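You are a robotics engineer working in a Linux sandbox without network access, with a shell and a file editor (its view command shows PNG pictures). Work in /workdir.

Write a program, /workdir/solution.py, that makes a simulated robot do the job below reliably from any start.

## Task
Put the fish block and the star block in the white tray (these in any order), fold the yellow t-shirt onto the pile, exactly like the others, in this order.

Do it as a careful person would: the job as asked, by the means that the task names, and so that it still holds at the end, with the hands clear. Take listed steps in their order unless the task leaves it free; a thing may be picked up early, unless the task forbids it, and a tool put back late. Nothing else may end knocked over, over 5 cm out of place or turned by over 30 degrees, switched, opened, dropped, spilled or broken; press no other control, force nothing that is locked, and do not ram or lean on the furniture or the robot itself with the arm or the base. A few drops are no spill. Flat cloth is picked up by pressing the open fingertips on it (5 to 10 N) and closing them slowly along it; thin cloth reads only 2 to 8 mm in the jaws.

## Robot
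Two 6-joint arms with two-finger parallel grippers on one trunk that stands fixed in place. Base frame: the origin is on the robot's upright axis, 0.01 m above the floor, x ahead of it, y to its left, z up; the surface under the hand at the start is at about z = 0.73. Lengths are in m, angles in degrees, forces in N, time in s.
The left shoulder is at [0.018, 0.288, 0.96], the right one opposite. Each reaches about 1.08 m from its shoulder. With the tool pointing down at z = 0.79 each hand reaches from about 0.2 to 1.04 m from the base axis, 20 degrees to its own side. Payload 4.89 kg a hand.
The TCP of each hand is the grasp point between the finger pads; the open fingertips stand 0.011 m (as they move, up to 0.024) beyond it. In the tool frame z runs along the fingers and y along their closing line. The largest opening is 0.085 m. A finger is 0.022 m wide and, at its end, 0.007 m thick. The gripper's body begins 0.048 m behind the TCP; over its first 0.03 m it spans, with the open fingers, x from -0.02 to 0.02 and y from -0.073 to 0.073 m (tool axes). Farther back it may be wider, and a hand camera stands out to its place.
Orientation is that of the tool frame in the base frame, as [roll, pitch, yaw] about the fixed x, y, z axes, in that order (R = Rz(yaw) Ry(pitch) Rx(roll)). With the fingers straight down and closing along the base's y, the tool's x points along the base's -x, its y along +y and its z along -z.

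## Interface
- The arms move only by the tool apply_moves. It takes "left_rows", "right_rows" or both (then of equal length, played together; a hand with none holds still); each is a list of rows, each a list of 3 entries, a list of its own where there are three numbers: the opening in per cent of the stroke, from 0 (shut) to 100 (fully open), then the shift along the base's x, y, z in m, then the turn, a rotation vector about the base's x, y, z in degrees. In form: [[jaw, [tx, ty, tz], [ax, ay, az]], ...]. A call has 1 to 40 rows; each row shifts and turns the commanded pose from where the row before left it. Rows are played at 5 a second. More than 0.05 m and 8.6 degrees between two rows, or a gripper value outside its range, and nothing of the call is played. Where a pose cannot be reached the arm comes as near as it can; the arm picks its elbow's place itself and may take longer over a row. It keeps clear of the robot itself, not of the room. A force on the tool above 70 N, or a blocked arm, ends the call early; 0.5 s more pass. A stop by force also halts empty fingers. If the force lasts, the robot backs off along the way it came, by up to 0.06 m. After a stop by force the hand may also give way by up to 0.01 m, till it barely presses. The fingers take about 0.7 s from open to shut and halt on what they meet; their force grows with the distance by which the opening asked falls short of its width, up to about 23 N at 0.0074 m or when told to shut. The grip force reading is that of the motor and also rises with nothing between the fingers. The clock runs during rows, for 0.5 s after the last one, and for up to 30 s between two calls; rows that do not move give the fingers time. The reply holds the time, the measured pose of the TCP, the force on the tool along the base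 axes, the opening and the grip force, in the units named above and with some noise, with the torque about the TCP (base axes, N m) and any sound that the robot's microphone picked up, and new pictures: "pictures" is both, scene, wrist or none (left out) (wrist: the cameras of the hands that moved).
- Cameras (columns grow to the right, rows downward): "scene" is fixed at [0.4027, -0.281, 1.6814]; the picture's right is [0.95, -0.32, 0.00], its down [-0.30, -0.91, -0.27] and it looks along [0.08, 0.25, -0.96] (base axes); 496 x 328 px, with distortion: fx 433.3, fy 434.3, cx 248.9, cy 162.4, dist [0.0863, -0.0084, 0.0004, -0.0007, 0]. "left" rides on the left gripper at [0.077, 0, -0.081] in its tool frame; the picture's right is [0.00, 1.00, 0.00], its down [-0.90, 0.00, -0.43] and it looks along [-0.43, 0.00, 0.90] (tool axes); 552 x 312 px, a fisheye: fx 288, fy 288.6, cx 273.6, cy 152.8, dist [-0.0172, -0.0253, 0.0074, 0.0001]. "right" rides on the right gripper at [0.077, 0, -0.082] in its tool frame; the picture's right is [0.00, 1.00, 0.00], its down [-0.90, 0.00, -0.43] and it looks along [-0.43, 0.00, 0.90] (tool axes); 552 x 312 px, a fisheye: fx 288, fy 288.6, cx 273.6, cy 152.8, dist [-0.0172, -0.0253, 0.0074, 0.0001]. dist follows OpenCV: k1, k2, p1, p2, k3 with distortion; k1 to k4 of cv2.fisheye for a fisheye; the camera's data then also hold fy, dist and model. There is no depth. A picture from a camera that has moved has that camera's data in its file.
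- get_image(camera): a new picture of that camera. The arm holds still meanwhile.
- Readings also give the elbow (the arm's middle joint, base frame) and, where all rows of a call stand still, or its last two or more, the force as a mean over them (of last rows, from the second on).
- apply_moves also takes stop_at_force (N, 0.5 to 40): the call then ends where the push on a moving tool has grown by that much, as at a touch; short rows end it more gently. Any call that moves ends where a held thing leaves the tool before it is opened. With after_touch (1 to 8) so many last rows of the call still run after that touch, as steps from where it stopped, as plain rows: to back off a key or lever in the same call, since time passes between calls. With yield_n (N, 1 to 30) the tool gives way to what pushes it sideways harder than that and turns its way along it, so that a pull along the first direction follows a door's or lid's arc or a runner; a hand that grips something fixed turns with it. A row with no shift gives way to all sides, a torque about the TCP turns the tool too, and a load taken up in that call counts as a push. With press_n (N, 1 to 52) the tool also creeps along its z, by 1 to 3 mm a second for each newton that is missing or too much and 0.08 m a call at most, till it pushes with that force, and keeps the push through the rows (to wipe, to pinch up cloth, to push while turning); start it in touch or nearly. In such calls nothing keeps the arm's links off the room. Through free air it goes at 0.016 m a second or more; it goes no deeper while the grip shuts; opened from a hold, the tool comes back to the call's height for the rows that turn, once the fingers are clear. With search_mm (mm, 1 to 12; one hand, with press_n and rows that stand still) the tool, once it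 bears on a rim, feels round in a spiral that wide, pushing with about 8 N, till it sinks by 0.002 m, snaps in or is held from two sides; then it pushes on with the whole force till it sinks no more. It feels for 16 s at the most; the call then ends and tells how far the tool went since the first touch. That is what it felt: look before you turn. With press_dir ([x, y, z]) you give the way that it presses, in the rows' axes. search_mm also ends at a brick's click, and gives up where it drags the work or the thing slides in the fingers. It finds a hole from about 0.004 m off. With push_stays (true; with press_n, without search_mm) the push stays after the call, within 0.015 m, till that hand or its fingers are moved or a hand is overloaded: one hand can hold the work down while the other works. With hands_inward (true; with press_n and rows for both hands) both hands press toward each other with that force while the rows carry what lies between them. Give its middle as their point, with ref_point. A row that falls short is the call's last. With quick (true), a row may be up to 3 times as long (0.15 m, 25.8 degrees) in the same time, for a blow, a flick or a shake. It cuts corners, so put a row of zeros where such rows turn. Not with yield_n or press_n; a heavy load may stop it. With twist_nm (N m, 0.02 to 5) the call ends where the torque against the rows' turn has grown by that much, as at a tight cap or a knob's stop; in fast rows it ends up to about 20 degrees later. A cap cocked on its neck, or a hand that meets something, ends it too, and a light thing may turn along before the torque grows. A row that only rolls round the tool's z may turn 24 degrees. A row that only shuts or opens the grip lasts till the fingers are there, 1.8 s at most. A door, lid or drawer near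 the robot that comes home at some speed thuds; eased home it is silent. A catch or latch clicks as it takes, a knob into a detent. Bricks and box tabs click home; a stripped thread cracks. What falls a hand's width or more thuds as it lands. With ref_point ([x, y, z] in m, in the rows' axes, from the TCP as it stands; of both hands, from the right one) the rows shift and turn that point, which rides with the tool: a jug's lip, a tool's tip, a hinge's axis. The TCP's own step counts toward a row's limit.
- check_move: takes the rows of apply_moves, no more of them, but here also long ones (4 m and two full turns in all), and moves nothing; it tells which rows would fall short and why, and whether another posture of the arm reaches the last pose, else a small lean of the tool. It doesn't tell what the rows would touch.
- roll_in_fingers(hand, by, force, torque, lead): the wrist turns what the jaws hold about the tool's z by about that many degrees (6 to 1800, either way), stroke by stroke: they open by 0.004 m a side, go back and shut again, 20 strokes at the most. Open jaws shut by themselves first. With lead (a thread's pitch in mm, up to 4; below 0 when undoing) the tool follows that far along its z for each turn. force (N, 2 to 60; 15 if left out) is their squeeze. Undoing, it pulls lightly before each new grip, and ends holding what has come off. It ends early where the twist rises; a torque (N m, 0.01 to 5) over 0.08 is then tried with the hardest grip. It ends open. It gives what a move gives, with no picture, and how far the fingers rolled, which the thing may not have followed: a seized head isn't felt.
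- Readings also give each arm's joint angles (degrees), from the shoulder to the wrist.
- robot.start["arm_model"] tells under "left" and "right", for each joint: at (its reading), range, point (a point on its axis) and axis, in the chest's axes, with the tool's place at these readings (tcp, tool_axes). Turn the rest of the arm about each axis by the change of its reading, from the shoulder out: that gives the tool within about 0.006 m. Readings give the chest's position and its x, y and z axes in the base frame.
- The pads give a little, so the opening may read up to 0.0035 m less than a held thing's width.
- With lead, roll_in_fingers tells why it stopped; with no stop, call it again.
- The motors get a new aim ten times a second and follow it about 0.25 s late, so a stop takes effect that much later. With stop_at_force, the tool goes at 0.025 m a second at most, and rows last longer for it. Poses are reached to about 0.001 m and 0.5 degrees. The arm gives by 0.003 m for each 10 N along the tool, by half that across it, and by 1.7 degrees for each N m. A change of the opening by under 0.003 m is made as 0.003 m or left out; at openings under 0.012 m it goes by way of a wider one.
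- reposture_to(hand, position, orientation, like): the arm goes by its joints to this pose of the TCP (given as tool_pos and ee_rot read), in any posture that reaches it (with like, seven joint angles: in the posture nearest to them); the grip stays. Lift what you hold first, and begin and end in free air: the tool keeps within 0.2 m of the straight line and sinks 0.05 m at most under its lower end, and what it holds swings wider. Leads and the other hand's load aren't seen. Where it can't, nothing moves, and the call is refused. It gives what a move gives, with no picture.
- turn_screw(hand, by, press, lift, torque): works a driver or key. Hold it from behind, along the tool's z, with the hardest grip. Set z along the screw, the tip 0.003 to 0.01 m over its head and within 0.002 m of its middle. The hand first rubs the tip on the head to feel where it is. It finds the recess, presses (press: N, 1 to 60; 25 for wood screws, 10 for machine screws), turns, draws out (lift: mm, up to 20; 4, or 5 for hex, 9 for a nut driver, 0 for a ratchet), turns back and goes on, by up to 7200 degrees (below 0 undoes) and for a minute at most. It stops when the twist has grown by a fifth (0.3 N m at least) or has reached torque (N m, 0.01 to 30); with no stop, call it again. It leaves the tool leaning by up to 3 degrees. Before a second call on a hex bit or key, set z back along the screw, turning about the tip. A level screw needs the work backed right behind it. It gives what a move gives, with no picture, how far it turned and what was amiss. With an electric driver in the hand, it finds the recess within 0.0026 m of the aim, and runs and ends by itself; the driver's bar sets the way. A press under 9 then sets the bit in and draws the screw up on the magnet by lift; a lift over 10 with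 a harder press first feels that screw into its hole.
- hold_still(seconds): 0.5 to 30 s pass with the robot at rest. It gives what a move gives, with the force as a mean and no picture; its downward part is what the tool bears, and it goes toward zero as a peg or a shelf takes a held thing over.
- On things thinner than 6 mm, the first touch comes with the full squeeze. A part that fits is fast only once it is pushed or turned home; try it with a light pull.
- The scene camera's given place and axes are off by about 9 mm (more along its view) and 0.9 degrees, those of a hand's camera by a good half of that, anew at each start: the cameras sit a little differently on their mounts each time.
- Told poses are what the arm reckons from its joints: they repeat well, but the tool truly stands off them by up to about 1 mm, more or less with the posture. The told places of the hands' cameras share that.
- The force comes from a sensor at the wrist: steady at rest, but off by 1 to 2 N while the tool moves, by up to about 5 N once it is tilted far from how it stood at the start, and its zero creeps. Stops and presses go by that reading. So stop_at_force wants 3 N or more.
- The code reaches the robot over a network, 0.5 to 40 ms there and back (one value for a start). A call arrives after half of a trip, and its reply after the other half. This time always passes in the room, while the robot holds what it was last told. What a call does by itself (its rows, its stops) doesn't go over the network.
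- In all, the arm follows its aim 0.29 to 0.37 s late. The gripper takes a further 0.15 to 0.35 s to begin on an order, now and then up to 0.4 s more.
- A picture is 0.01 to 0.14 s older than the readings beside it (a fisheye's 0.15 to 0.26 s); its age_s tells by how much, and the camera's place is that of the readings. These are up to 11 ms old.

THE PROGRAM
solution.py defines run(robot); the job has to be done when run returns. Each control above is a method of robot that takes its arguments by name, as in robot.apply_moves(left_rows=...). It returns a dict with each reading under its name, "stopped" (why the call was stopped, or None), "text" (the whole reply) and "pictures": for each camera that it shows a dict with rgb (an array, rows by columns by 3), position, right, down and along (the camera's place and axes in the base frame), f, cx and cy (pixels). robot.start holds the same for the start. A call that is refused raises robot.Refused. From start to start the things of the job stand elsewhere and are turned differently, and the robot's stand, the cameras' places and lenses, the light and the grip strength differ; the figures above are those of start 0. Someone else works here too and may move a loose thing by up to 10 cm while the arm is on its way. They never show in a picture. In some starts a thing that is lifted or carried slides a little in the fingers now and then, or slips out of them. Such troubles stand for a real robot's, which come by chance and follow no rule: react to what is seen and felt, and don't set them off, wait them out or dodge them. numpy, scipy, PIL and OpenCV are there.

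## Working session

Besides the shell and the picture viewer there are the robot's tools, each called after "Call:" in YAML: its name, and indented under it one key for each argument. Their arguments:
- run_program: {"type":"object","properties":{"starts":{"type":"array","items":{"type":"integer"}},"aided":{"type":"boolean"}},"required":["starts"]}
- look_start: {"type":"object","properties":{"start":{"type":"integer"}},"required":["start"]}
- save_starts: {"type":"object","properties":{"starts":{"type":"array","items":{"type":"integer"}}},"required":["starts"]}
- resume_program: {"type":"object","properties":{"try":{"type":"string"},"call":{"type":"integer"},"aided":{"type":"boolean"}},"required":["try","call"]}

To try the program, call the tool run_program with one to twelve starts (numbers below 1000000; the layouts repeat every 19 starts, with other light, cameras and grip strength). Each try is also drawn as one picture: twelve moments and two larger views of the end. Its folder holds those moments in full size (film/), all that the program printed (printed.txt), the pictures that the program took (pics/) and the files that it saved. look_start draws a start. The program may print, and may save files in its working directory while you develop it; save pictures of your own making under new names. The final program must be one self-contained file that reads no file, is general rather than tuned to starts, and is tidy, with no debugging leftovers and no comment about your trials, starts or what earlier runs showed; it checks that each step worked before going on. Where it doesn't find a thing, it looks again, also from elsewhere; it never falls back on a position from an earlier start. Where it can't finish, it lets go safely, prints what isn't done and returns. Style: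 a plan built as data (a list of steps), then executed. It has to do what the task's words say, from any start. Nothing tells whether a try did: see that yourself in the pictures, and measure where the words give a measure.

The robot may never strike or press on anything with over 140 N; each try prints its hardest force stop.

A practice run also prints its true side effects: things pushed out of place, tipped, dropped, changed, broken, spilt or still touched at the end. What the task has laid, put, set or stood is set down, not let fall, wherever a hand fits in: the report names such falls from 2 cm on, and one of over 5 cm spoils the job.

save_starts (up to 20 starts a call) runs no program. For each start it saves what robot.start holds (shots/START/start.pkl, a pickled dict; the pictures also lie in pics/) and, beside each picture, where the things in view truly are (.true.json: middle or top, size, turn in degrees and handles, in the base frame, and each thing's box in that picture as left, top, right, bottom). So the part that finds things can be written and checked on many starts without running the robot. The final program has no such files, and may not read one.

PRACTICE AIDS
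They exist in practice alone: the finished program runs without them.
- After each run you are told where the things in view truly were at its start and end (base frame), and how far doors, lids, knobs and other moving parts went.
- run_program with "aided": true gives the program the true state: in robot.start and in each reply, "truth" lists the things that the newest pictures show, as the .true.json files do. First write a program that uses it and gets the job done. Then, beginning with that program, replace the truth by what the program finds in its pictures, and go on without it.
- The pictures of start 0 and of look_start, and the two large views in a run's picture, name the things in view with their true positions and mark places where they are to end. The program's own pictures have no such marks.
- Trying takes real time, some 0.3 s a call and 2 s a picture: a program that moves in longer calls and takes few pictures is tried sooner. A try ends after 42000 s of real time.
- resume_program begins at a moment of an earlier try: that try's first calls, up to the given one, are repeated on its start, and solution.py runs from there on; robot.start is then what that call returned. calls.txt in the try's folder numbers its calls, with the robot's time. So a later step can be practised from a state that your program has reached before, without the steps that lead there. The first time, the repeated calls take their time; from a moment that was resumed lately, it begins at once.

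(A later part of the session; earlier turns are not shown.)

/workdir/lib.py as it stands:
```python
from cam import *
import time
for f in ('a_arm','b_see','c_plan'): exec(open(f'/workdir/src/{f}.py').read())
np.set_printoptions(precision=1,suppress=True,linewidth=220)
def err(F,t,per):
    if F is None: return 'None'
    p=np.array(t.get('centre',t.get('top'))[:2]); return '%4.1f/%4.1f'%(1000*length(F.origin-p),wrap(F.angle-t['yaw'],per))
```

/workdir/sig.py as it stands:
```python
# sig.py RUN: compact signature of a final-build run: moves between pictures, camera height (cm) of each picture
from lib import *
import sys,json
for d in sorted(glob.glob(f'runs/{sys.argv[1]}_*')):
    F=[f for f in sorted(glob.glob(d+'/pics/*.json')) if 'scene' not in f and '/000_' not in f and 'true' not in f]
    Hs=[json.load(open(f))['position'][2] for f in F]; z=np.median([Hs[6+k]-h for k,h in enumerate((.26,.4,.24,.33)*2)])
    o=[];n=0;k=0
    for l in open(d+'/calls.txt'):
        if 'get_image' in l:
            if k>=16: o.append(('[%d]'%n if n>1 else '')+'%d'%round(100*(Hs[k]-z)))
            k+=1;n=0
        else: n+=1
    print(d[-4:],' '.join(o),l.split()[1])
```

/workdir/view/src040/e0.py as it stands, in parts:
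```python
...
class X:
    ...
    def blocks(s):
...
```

```bash
cd /workdir; export OMP_NUM_THREADS=1; python sig.py 050; python t25.py 050 2>/dev/null; python chk.py 050 -e
```

```text
1084 36 30 24 [7]30 30 24 [5]30 24 30 [7]30 42 30 [6]30 42 [5]46 46 [5]46 46 [5]46 46 [5]46 46 [5]38 36 36 [6]36 36 36 36 [18]40 40 36 36 [6]36 36 30 [6]30 30 349.2
1085 36 30 24 [7]30 30 24 [7]30 42 30 [6]30 42 [5]46 46 [5]46 46 [5]46 46 [5]46 46 [5]38 36 36 [6]36 36 36 36 [18]40 40 36 36 [6]36 36 30 [6]30 30 335.5
1086 36 30 24 [7]30 30 24 [7]30 42 30 87.7
1087 36 30 24 [7]30 30 24 [7]30 42 30 [6]30 42 [5]46 46 [5]46 46 [5]46 46 [5]46 46 [5]38 36 36 [6]36 36 36 36 [18]40 40 36 36 [6]36 36 30 [6]30 30 341.7
1088 36 30 24 [7]30 30 24 [7]30 42 30 [6]30 42 [5]46 46 [5]46 46 [5]46 46 [5]46 46 [5]38 36 36 [6]36 36 36 36 [18]40 40 36 36 [6]36 36 30 [6]30 30 345.5
1089 36 30 24 [7]30 30 24 [7]30 42 30 [6]30 42 [5]42 42 [5]46 46 [5]46 46 [5]46 46 [5]46 46 [5]38 36 36 [6]36 36 36 36 [18]40 40 36 36 [6]36 36 30 [6]30 30 363.1
1090 36 30 24 [7]30 30 24 [7]30 42 30 [6]30 42 [5]46 46 [5]46 46 [5]46 46 [5]46 46 [5]38 36 36 [6]36 36 36 36 [18]40 40 36 36 [6]36 36 30 [6]30 30 337.5
1091 36 30 24 [7]30 30 24 [7]30 42 30 [6]30 42 [5]46 46 [5]46 46 [5]46 46 [5]46 46 [5]38 36 36 [6]36 36 36 36 [18]40 40 36 36 [6]36 36 30 [6]30 30 321.9
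1092 36 30 24 [7]30 30 24 [7]30 42 30 [6]30 42 [5]46 46 [5]46 46 [5]46 46 [5]46 46 [5]38 36 36 [6]36 36 36 36 [18]40 40 36 36 [6]36 36 30 [6]30 30 330.2
1093 36 30 24 [7]30 30 24 [7]30 42 30 [6]30 42 [5]42 42 [5]46 46 [5]46 46 [5]46 46 [5]46 46 [5]38 36 36 [6]36 36 36 36 [18]40 40 36 36 [6]36 36 30 [6]30 30 366.9
1094 36 30 24 [7]30 30 24 [7]30 42 30 [6]30 42 [5]46 46 [5]46 46 [5]46 46 [5]46 46 [5]38 36 36 [6]36 36 36 36 [18]40 40 36 36 [6]36 36 30 [6]30 30 336.5
1095 36 30 24 [4]30 24 [7]30 30 24 [6]30 24 [7]30 42 30 [6]30 42 [5]46 46 [5]46 46 [5]46 46 [5]46 46 [5]38 36 36 [6]36 36 36 36 [18]40 40 36 36 [6]36 36 30 [6]30 30 368.5
first flat strip gap1 gap2 pkstar star slope collar | boxangle out(front rear l r)
050_1084    -1   -1    6   72   87   11    6    5   14    0    8    1    3    3
050_1085    -1    5    7   71   85    0    2    5   10    0    9    1    4    1
050_1087    -1    6    5   72   85    7    6    5   14    0   11    0    1    1
050_1088    -1   13    5   80   89   -2   -1    7   11   -2   10    1    7    3
050_1089    -1    7   -1   85   83  -10   -7    6    2    2    7    1    1    3
050_1090    -1    1    0   80   81    2    1    4    8    0   10    1    7    5
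050_1091    -1    4    3   77   83    2    5    8   17   -2    8    1    2    3
050_1092    -1    7   11   68   90    1    3    6   12   -1    9    1    5    3
050_1093    -1    6    0   84   84   -5   -5    4    2   -3    7    1    9    2
050_1094    -1    2    2   78   82   -4   -2    4    4    0    7    1    7    4
050_1095    -1   -4    6   76   89    7    6    0    7    4   11    1    1    4
mean      -1.0  4.2  4.1 76.7 85.3  0.8  1.2  5.1  9.2 -0.2  9.0  0.9  4.3  3.0
sd         0.0  4.4  3.4  5.3  3.0  5.8  4.3  1.9  4.7  1.8  1.5  0.3  2.8  1.2
1084 rear,side,front,side [-8.  4.  5. -1.] size [195. 183.] | at home [-6.  1.  4.  3.]
1085 rear,side,front,side [-5. -0.  9. -3.] size [203. 177.] | at home [-3.  1.  8. -3.]
1086 no stack
1087 rear,side,front,side [-3. -3.  3. -3.] size [199. 174.] | at home [-4. -2.  6. -2.]
1088 rear,side,front,side [-5.  8.  6.  2.] size [200. 190.] | at home [-2.  8.  4.  4.]
1089 rear,side,front,side [-3.  2.  4.  2.] size [200. 184.] | at home [-2.  2.  2.  5.]
1090 rear,side,front,side [-2.  2.  8.  3.] size [205. 185.] | at home [-1.  1. 11.  3.]
1091 rear,side,front,side [-4.  2.  6.  1.] size [201. 183.] | at home [-4.  3.  7.  2.]
1092 rear,side,front,side [-1. -0.  1.  4.] size [199. 183.] | at home [-0. -1. -1.  5.]
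1093 rear,side,front,side [-2.  5.  8.  6.] size [205. 191.] | at home [-3.  5.  6.  9.]
1094 rear,side,front,side [-5.  4.  2.  2.] size [196. 187.] | at home [-3.  3.  2.  2.]
1095 rear,side,front,side [-3. -5.  3.  3.] size [198. 178.] | at home [-4. -5.  3.  6.]
```

View /workdir/view/z.png

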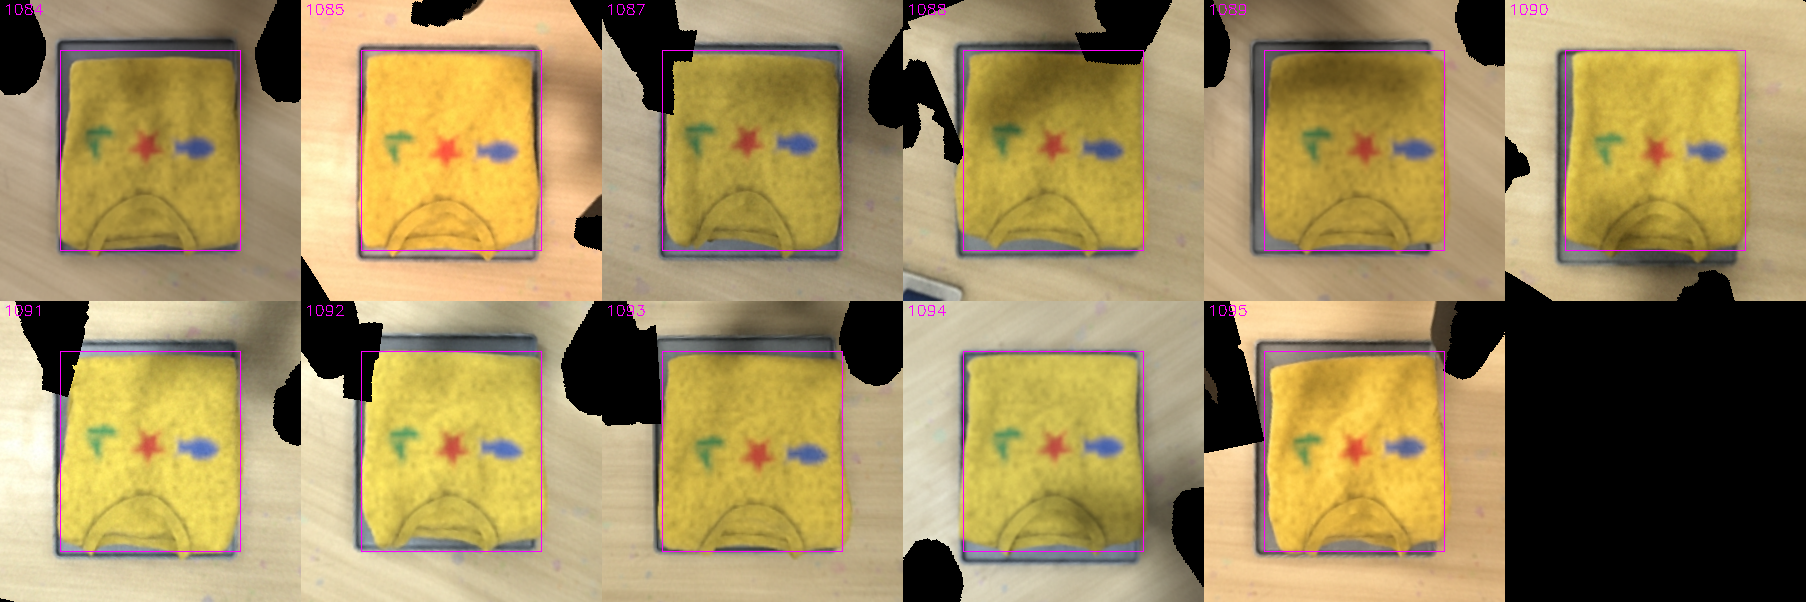

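```bash
cd /workdir; python - <<'E'
import glob,cv2,numpy as np
rows=[]
for s,a in ((1084,18),(1095,18)):
    fs=[f for f in sorted(glob.glob(f'runs/050_start{s}/pics/*.png')) if 'scene' not in f and '/000_' not in f][a:a+10]
    ims=[cv2.resize(cv2.imread(f),None,fx=.6,fy=.6,interpolation=cv2.INTER_AREA) for f in fs]
    for i,f in zip(ims,fs): cv2.putText(i,f'{s} '+f.split('/')[-1][:-4],(3,14),0,.45,(255,0,255),1)
    rows+=[np.hstack(ims[:5]),np.hstack(ims[5:])]
cv2.imwrite('view/blocks.png',np.vstack(rows))
E
cmp solution.py view/sol050.py && echo same; grep -nE "open\(|pickle|imwrite|truth|start [0-9]|TODO|import os" solution.py; grep -n "print(" solution.py; grep -n "#" solution.py; awk 'length>120' solution.py | wc -l
```

```text
same
1533:            print(f"Not done: {step.what}.")
1538:            print(f"Not done: {step.what}: {trouble}.")
35:# ---------------------------------------------------------------- geometry
124:# ---------------------------------------------------------------- the arms
428:# ---------------------------------------------------------------- pictures
573:# ---------------------------------------------------------------- blocks and trays
677:# ---------------------------------------------------------------- the shirts
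806:# ---------------------------------------------------------------- strokes
936:# ---------------------------------------------------------------- room on the table
1126:# ---------------------------------------------------------------- the job
1152:    # ------------------------------------------------------------ looking
1241:    # ------------------------------------------------------------ getting to know the table
1296:    # ------------------------------------------------------------ blocks and trays
1383:    # ------------------------------------------------------------ the shirt
1495:# ---------------------------------------------------------------- the plan
0
```

View /workdir/view/blocks.png

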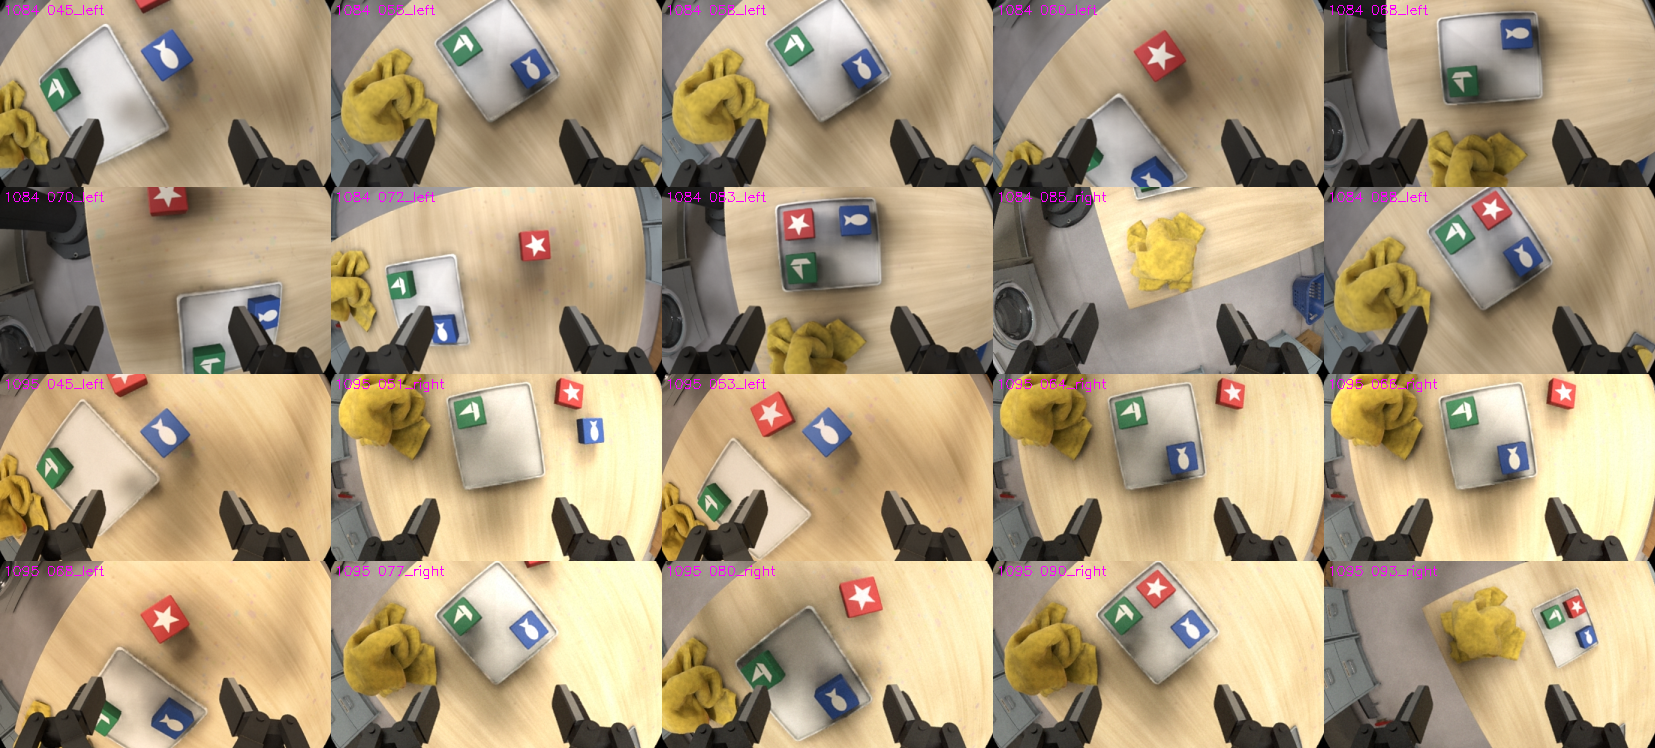

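Call:
run_program:
  starts: [1096,1097,1098,1099,1100,1101,1102]

```text
start 1096: the program ran to its end; ended at 347 s after 179 calls; force stops 0; side effects: none; picture: runs/051_start1096/film.png
truly, at the start (base frame, m): fish block middle [0.683, 0.067, 0.744], turned 159.0 degrees; white tray top [0.563, -0.002, 0.735], turned 134.0 degrees; star block middle [0.607, 0.141, 0.744], turned 145.0 degrees; yellow t-shirt middle [0.42, -0.143, 0.764], its own corners (two of the hem, then the upper outer ends) [[0.462, -0.05, 0.734], [0.397, -0.116, 0.732], [0.32, -0.145, 0.734], [0.513, -0.183, 0.731]], the middle of its top edge [0.386, -0.241, 0.741], 23% lying open; boat block middle [0.506, 0.006, 0.748], turned 134.0 degrees; print block tray middle [0.563, -0.002, 0.736], turned 134.0 degrees
truly, at the end (base frame, m): fish block middle [0.618, -0.009, 0.748], turned 135.0 degrees; white tray top [0.563, -0.001, 0.735], turned 134.0 degrees; star block middle [0.56, 0.063, 0.748], turned 135.0 degrees; yellow t-shirt middle [0.991, -0.423, 0.786], its own corners (two of the hem, then the upper outer ends) [[0.946, -0.493, 0.785], [0.914, -0.433, 0.786], [0.941, -0.405, 0.786], [1.006, -0.458, 0.784]], the middle of its top edge [0.903, -0.474, 0.777], 29% lying open

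start 1097: the program ran to its end; ended at 327 s after 172 calls; force stops 0; side effects: none; picture: runs/051_start1097/film.png
truly, at the start (base frame, m): fish block middle [0.768, -0.018, 0.747], turned 139.0 degrees; white tray top [0.653, -0.089, 0.737], turned 130.0 degrees; star block middle [0.729, 0.045, 0.747], turned 136.0 degrees; yellow t-shirt middle [0.492, -0.224, 0.767], its own corners (two of the hem, then the upper outer ends) [[0.546, -0.138, 0.736], [0.473, -0.194, 0.734], [0.393, -0.213, 0.737], [0.579, -0.276, 0.734]], the middle of its top edge [0.445, -0.316, 0.744], 23% lying open; boat block middle [0.597, -0.077, 0.751], turned 130.0 degrees; print block tray middle [0.653, -0.089, 0.738], turned 130.0 degrees
truly, at the end (base frame, m): fish block middle [0.702, -0.096, 0.751], turned 130.0 degrees; white tray top [0.647, -0.084, 0.737], turned 130.0 degrees; star block middle [0.647, -0.032, 0.751], turned 131.0 degrees; yellow t-shirt middle [1.017, -0.519, 0.788], its own corners (two of the hem, then the upper outer ends) [[0.966, -0.587, 0.786], [0.932, -0.505, 0.786], [0.994, -0.47, 0.789], [0.998, -0.549, 0.783]], the middle of its top edge [0.931, -0.579, 0.778], 31% lying open

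start 1098: the program ran to its end; ended at 340 s after 179 calls; force stops 0; side effects: none; picture: runs/051_start1098/film.png
truly, at the start (base frame, m): fish block middle [0.443, 0.259, 0.748], turned 180.0 degrees; white tray top [0.415, 0.126, 0.738], turned -173.0 degrees; star block middle [0.34, 0.256, 0.748], turned -175.0 degrees; yellow t-shirt middle [0.387, -0.091, 0.768], its own corners (two of the hem, then the upper outer ends) [[0.358, 0.007, 0.737], [0.352, -0.085, 0.735], [0.314, -0.158, 0.738], [0.484, -0.059, 0.735]], the middle of its top edge [0.426, -0.186, 0.745], 23% lying open; boat block middle [0.374, 0.086, 0.752], turned -173.0 degrees; print block tray middle [0.415, 0.126, 0.74], turned -173.0 degrees
truly, at the end (base frame, m): fish block middle [0.451, 0.163, 0.752], turned -173.0 degrees; white tray top [0.413, 0.125, 0.738], turned -173.0 degrees; star block middle [0.366, 0.154, 0.752], turned -173.0 degrees; yellow t-shirt middle [1.038, 0.193, 0.79], its own corners (two of the hem, then the upper outer ends) [[1.096, 0.146, 0.788], [1.041, 0.116, 0.788], [1.021, 0.156, 0.79], [1.067, 0.209, 0.79]], the middle of its top edge [1.071, 0.102, 0.78], 29% lying open; print block tray middle [0.413, 0.125, 0.74], turned -173.0 degrees; boat block middle [0.373, 0.085, 0.752], turned -173.0 degrees

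start 1099: the program ran to its end; ended at 325 s after 172 calls; force stops 0; side effects: none; picture: runs/051_start1099/film.png
truly, at the start (base frame, m): fish block middle [0.701, -0.001, 0.75], turned 117.0 degrees; white tray top [0.586, -0.071, 0.74], turned 132.0 degrees; star block middle [0.649, 0.058, 0.75], turned 140.0 degrees; yellow t-shirt middle [0.452, -0.237, 0.77], its own corners (two of the hem, then the upper outer ends) [[0.5, -0.148, 0.739], [0.431, -0.209, 0.737], [0.352, -0.232, 0.74], [0.542, -0.284, 0.737]], the middle of its top edge [0.41, -0.332, 0.747], 23% lying open; boat block middle [0.53, -0.061, 0.754], turned 132.0 degrees; print block tray middle [0.586, -0.071, 0.742], turned 132.0 degrees
truly, at the end (base frame, m): fish block middle [0.639, -0.08, 0.754], turned 132.0 degrees; white tray top [0.586, -0.07, 0.74], turned 132.0 degrees; star block middle [0.581, -0.015, 0.754], turned 132.0 degrees; yellow t-shirt middle [1.016, -0.526, 0.792], its own corners (two of the hem, then the upper outer ends) [[0.983, -0.59, 0.79], [0.937, -0.546, 0.792], [0.961, -0.527, 0.789], [1.019, -0.575, 0.79]], the middle of its top edge [0.937, -0.59, 0.78], 28% lying open

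start 1100: the program ran to its end; ended at 342 s after 172 calls; force stops 0; side effects: none; picture: runs/051_start1100/film.png
truly, at the start (base frame, m): fish block middle [0.677, 0.146, 0.749], turned -145.0 degrees; white tray top [0.73, 0.015, 0.739], turned -136.0 degrees; star block middle [0.582, 0.076, 0.749], turned -149.0 degrees; yellow t-shirt middle [0.85, -0.146, 0.769], its own corners (two of the hem, then the upper outer ends) [[0.767, -0.087, 0.738], [0.82, -0.164, 0.736], [0.834, -0.244, 0.739], [0.907, -0.062, 0.736]], the middle of its top edge [0.94, -0.198, 0.746], 23% lying open; print block tray middle [0.73, 0.015, 0.74], turned -136.0 degrees; boat block middle [0.722, -0.042, 0.753], turned -136.0 degrees
truly, at the end (base frame, m): fish block middle [0.737, 0.067, 0.753], turned -136.0 degrees; white tray top [0.729, 0.012, 0.739], turned -136.0 degrees; star block middle [0.677, 0.006, 0.753], turned -136.0 degrees; yellow t-shirt middle [1.097, 0.415, 0.791], its own corners (two of the hem, then the upper outer ends) [[1.138, 0.369, 0.787], [1.076, 0.349, 0.79], [1.057, 0.354, 0.792], [1.127, 0.38, 0.787]], the middle of its top edge [1.123, 0.312, 0.776], 30% lying open

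start 1101: the program ran to its end; ended at 355 s after 180 calls; force stops 0; side effects: none; picture: runs/051_start1101/film.png
truly, at the start (base frame, m): fish block middle [0.699, -0.028, 0.763], turned 143.0 degrees; white tray top [0.571, -0.066, 0.753], turned 133.0 degrees; star block middle [0.634, 0.042, 0.763], turned 135.0 degrees; yellow t-shirt middle [0.448, -0.243, 0.782], its own corners (two of the hem, then the upper outer ends) [[0.495, -0.152, 0.752], [0.426, -0.214, 0.75], [0.348, -0.239, 0.753], [0.538, -0.288, 0.75]], the middle of its top edge [0.408, -0.338, 0.759], 23% lying open; boat block middle [0.515, -0.058, 0.767], turned 133.0 degrees; print block tray middle [0.571, -0.066, 0.754], turned 133.0 degrees
truly, at the end (base frame, m): fish block middle [0.624, -0.076, 0.767], turned 133.0 degrees; white tray top [0.572, -0.066, 0.753], turned 133.0 degrees; star block middle [0.565, -0.012, 0.767], turned 133.0 degrees; yellow t-shirt middle [0.974, -0.546, 0.804], its own corners (two of the hem, then the upper outer ends) [[0.966, -0.631, 0.801], [0.927, -0.599, 0.803], [0.948, -0.536, 0.802], [0.99, -0.577, 0.804]], the middle of its top edge [0.933, -0.639, 0.794], 30% lying open

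start 1102: the program ran to its end; ended at 322 s after 172 calls; force stops 0; side effects: none; picture: runs/051_start1102/film.png
truly, at the start (base frame, m): fish block middle [0.74, -0.066, 0.763], turned 130.0 degrees; white tray top [0.607, -0.126, 0.753], turned 135.0 degrees; star block middle [0.65, 0.019, 0.763], turned 164.0 degrees; yellow t-shirt middle [0.457, -0.282, 0.783], its own corners (two of the hem, then the upper outer ends) [[0.508, -0.193, 0.752], [0.437, -0.253, 0.75], [0.357, -0.274, 0.753], [0.546, -0.331, 0.75]], the middle of its top edge [0.413, -0.375, 0.76], 23% lying open; boat block middle [0.551, -0.119, 0.767], turned 135.0 degrees; print block tray middle [0.607, -0.126, 0.754], turned 135.0 degrees
truly, at the end (base frame, m): fish block middle [0.659, -0.132, 0.767], turned 135.0 degrees; white tray top [0.605, -0.126, 0.753], turned 135.0 degrees; star block middle [0.598, -0.07, 0.767], turned 135.0 degrees; yellow t-shirt middle [1.035, -0.505, 0.805], its own corners (two of the hem, then the upper outer ends) [[0.979, -0.569, 0.803], [0.964, -0.495, 0.806], [1.005, -0.463, 0.803], [1.031, -0.52, 0.799]], the middle of its top edge [0.932, -0.528, 0.795], 31% lying open; boat block middle [0.548, -0.118, 0.767], turned 135.0 degrees
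```

```bash
cd /workdir; export OMP_NUM_THREADS=1; python sig.py 051; python t25.py 051 2>/dev/null; python chk.py 051 -e; cp view/z.png view/e.png; python chk.py 051 > /dev/null; python -c "
import cv2,numpy as np
f=lambda n:(lambda a:np.hstack([a[:301],a[301:,:301]]))(cv2.imread(n))
cv2.imwrite('view/z.png',cv2.resize(np.vstack([f('view/z.png'),f('view/e.png')]),None,fx=.9,fy=.9,interpolation=cv2.INTER_AREA))"
```

```text
1096 36 30 24 [7]30 30 24 [5]30 24 [6]30 42 30 [6]30 42 [5]46 46 [5]46 46 [5]46 46 [5]46 46 [5]38 36 36 [6]36 36 36 36 [18]40 40 36 36 [6]36 36 30 [6]30 30 347.1
1097 36 30 24 [7]30 30 24 [7]30 42 30 [6]30 42 [5]46 46 [5]46 46 [5]46 46 [5]46 46 [5]38 36 36 [6]36 36 36 36 [18]40 40 36 36 [6]36 36 30 [6]30 30 326.6
1098 30 24 [7]30 30 24 [6]30 24 [7]30 42 30 [6]30 42 [5]46 46 [5]46 46 [5]46 46 [5]46 46 [5]38 36 36 [6]36 36 36 36 [18]40 40 36 36 [6]36 36 30 [6]30 30 339.6
1099 36 30 24 [7]30 30 24 [7]30 42 30 [6]30 42 [5]46 46 [5]46 46 [5]46 46 [5]46 46 [5]38 36 36 [6]36 36 36 36 [18]40 40 36 36 [6]36 36 30 [6]30 30 325.1
1100 36 30 24 [7]30 30 24 [7]30 42 30 [6]30 42 [5]46 46 [5]46 46 [5]46 46 [5]46 46 [5]38 36 36 [6]36 36 36 36 [18]40 40 36 36 [6]36 36 30 [6]30 30 341.5
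1101 36 30 24 [7]30 30 24 [5]30 24 [7]30 42 30 [6]30 42 [5]46 46 [5]46 46 [5]46 46 [5]46 46 [5]38 36 36 [6]36 36 36 36 [18]40 40 36 36 [6]36 36 30 [6]30 30 355.3
1102 36 30 24 [7]30 30 24 [7]30 42 30 [6]30 42 [5]45 46 [5]45 45 [5]45 46 [5]45 45 [5]37 35 36 [6]36 36 36 36 [18]39 39 36 35 [6]36 36 30 [6]30 30 321.8
first flat strip gap1 gap2 pkstar star slope collar | boxangle out(front rear l r)
051_1096    -1    3    1   80   82    3    2    4    9   -1   10    1    7    6
051_1097    -1   -1   -4   87   80   -6   -5    2   -1    3   10    1    8    2
051_1098    -1   -0   -8   91   75   -2   -5    4    1   -1    6    1    3    7
051_1099    -1    1    8   72   90    5    6    6   16   -2    5    1    8    2
051_1100    -1    4   11   69   92  nan    4    8   16   -4    7    1    9    2
051_1101    -1    3   -6   86   78   -2   -5    4    1    2    7    3    5    3
051_1102     1    3  -32  164   85   -5   -5   -5  -13   -4    6    2    6    2
mean      -0.7  1.6 -4.2 92.7 83.1 -1.3 -1.1  3.3  4.1 -1.0  7.3  1.4  6.6  3.6
sd         0.7  1.7 13.1 29.9  5.7  4.1  4.5  3.7  9.4  2.5  1.8  0.8  1.7  2.0
1096 rear,side,front,side [-6.  7.  9.  4.] size [202. 191.] | at home [-6.  9.  9.  4.]
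1097 rear,side,front,side [-4.  3.  9. 14.] size [204. 196.] | at home [-3.  1. 10. 16.]
1098 rear,side,front,side [-5. 11.  2.  0.] size [196. 191.] | at home [-6.  9.  3.  4.]
1099 rear,side,front,side [-7. -3.  5.  4.] size [198. 181.] | at home [-5. -5.  4.  3.]
1100 rear,side,front,side [-2.  4. 12. -1.] size [209. 183.] | at home [-1.  2. 10.  3.]
1101 rear,side,front,side [-4.  7.  6.  4.] size [201. 191.] | at home [-4.  5.  6.  6.]
1102 rear,side,front,side [-2.  7.  9.  7.] size [206. 194.] | at home [-1.  5. 12.  8.]
```

View /workdir/view/z.png

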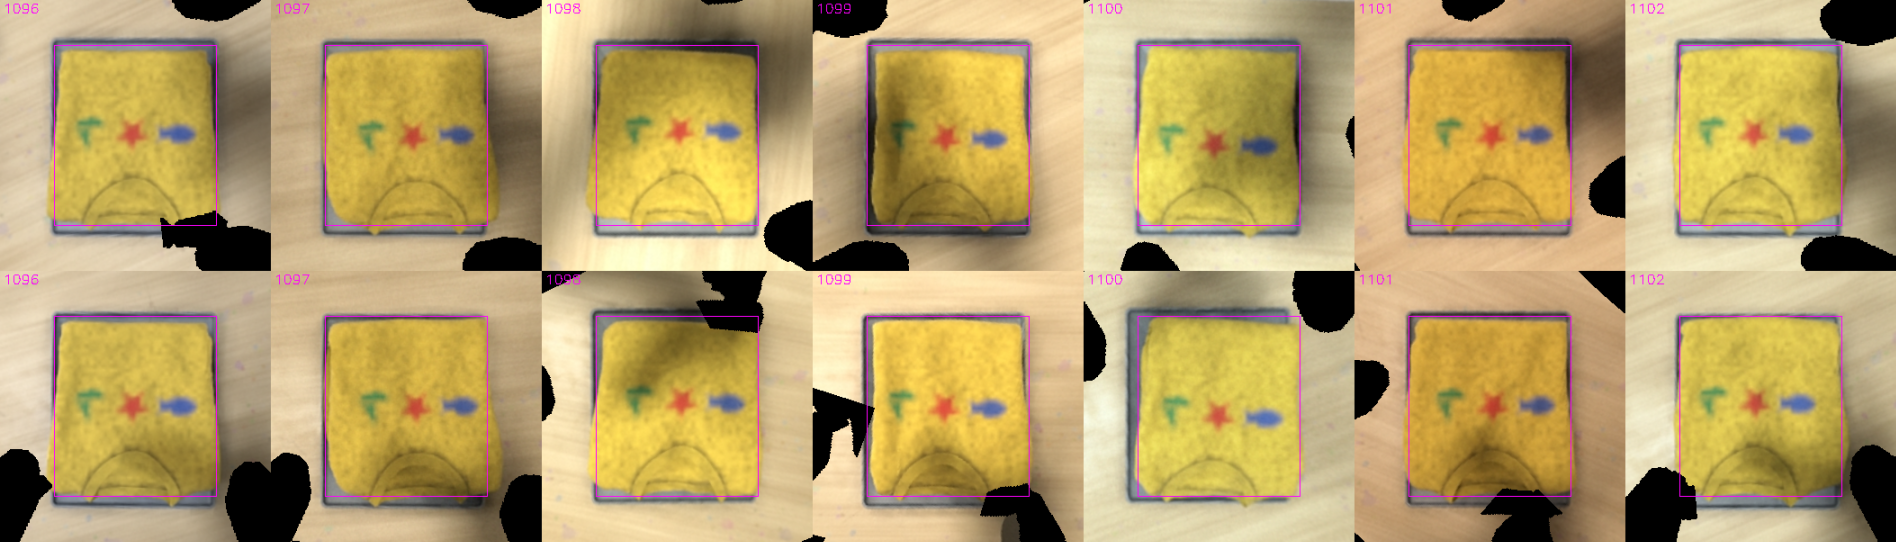

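```bash
cd /workdir; python - <<'E'
import glob,cv2,numpy as np
rows=[]
for s,a in ((1096,20),(1098,19),(1101,20)):
    fs=[f for f in sorted(glob.glob(f'runs/051_start{s}/pics/*.png')) if 'scene' not in f and '/000_' not in f][a:a+5]
    ims=[cv2.resize(cv2.imread(f),None,fx=.55,fy=.55,interpolation=cv2.INTER_AREA) for f in fs]
    for i,f in zip(ims,fs): cv2.putText(i,f'{s} '+f.split('/')[-1][:-4],(3,14),0,.45,(255,0,255),1)
    rows+=[np.hstack(ims)]
cv2.imwrite('view/blocks.png',np.vstack(rows))
E
cmp solution.py runs/051_start1102/solution.py && echo same
```

```text
same
```

View /workdir/view/blocks.png

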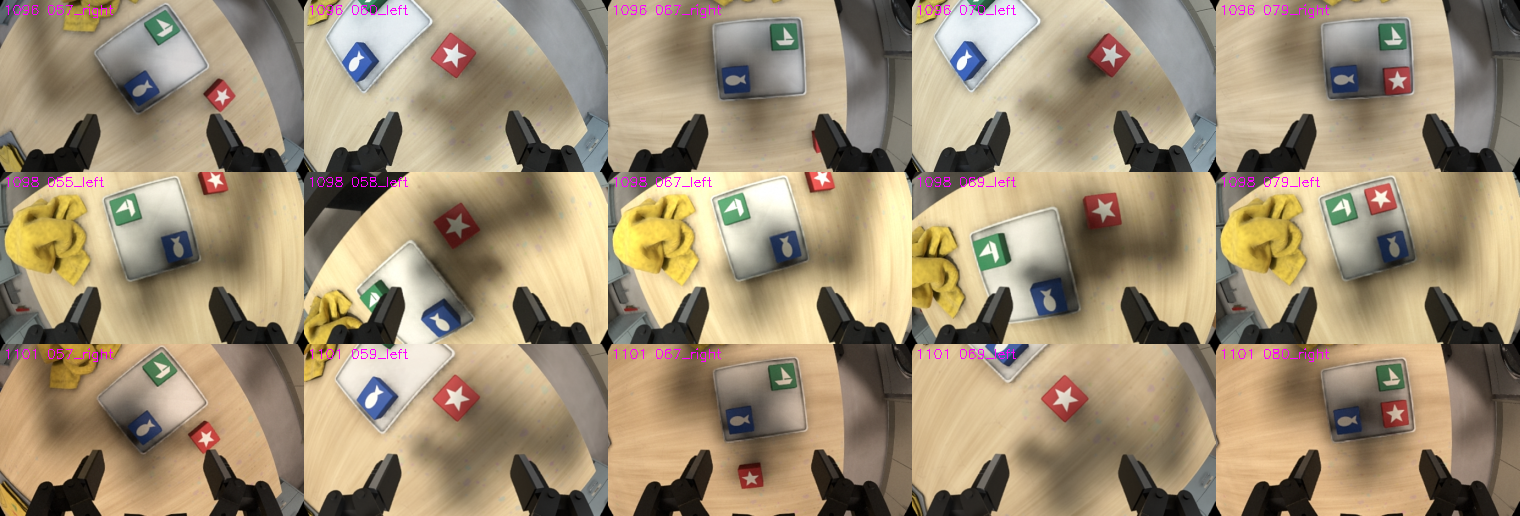

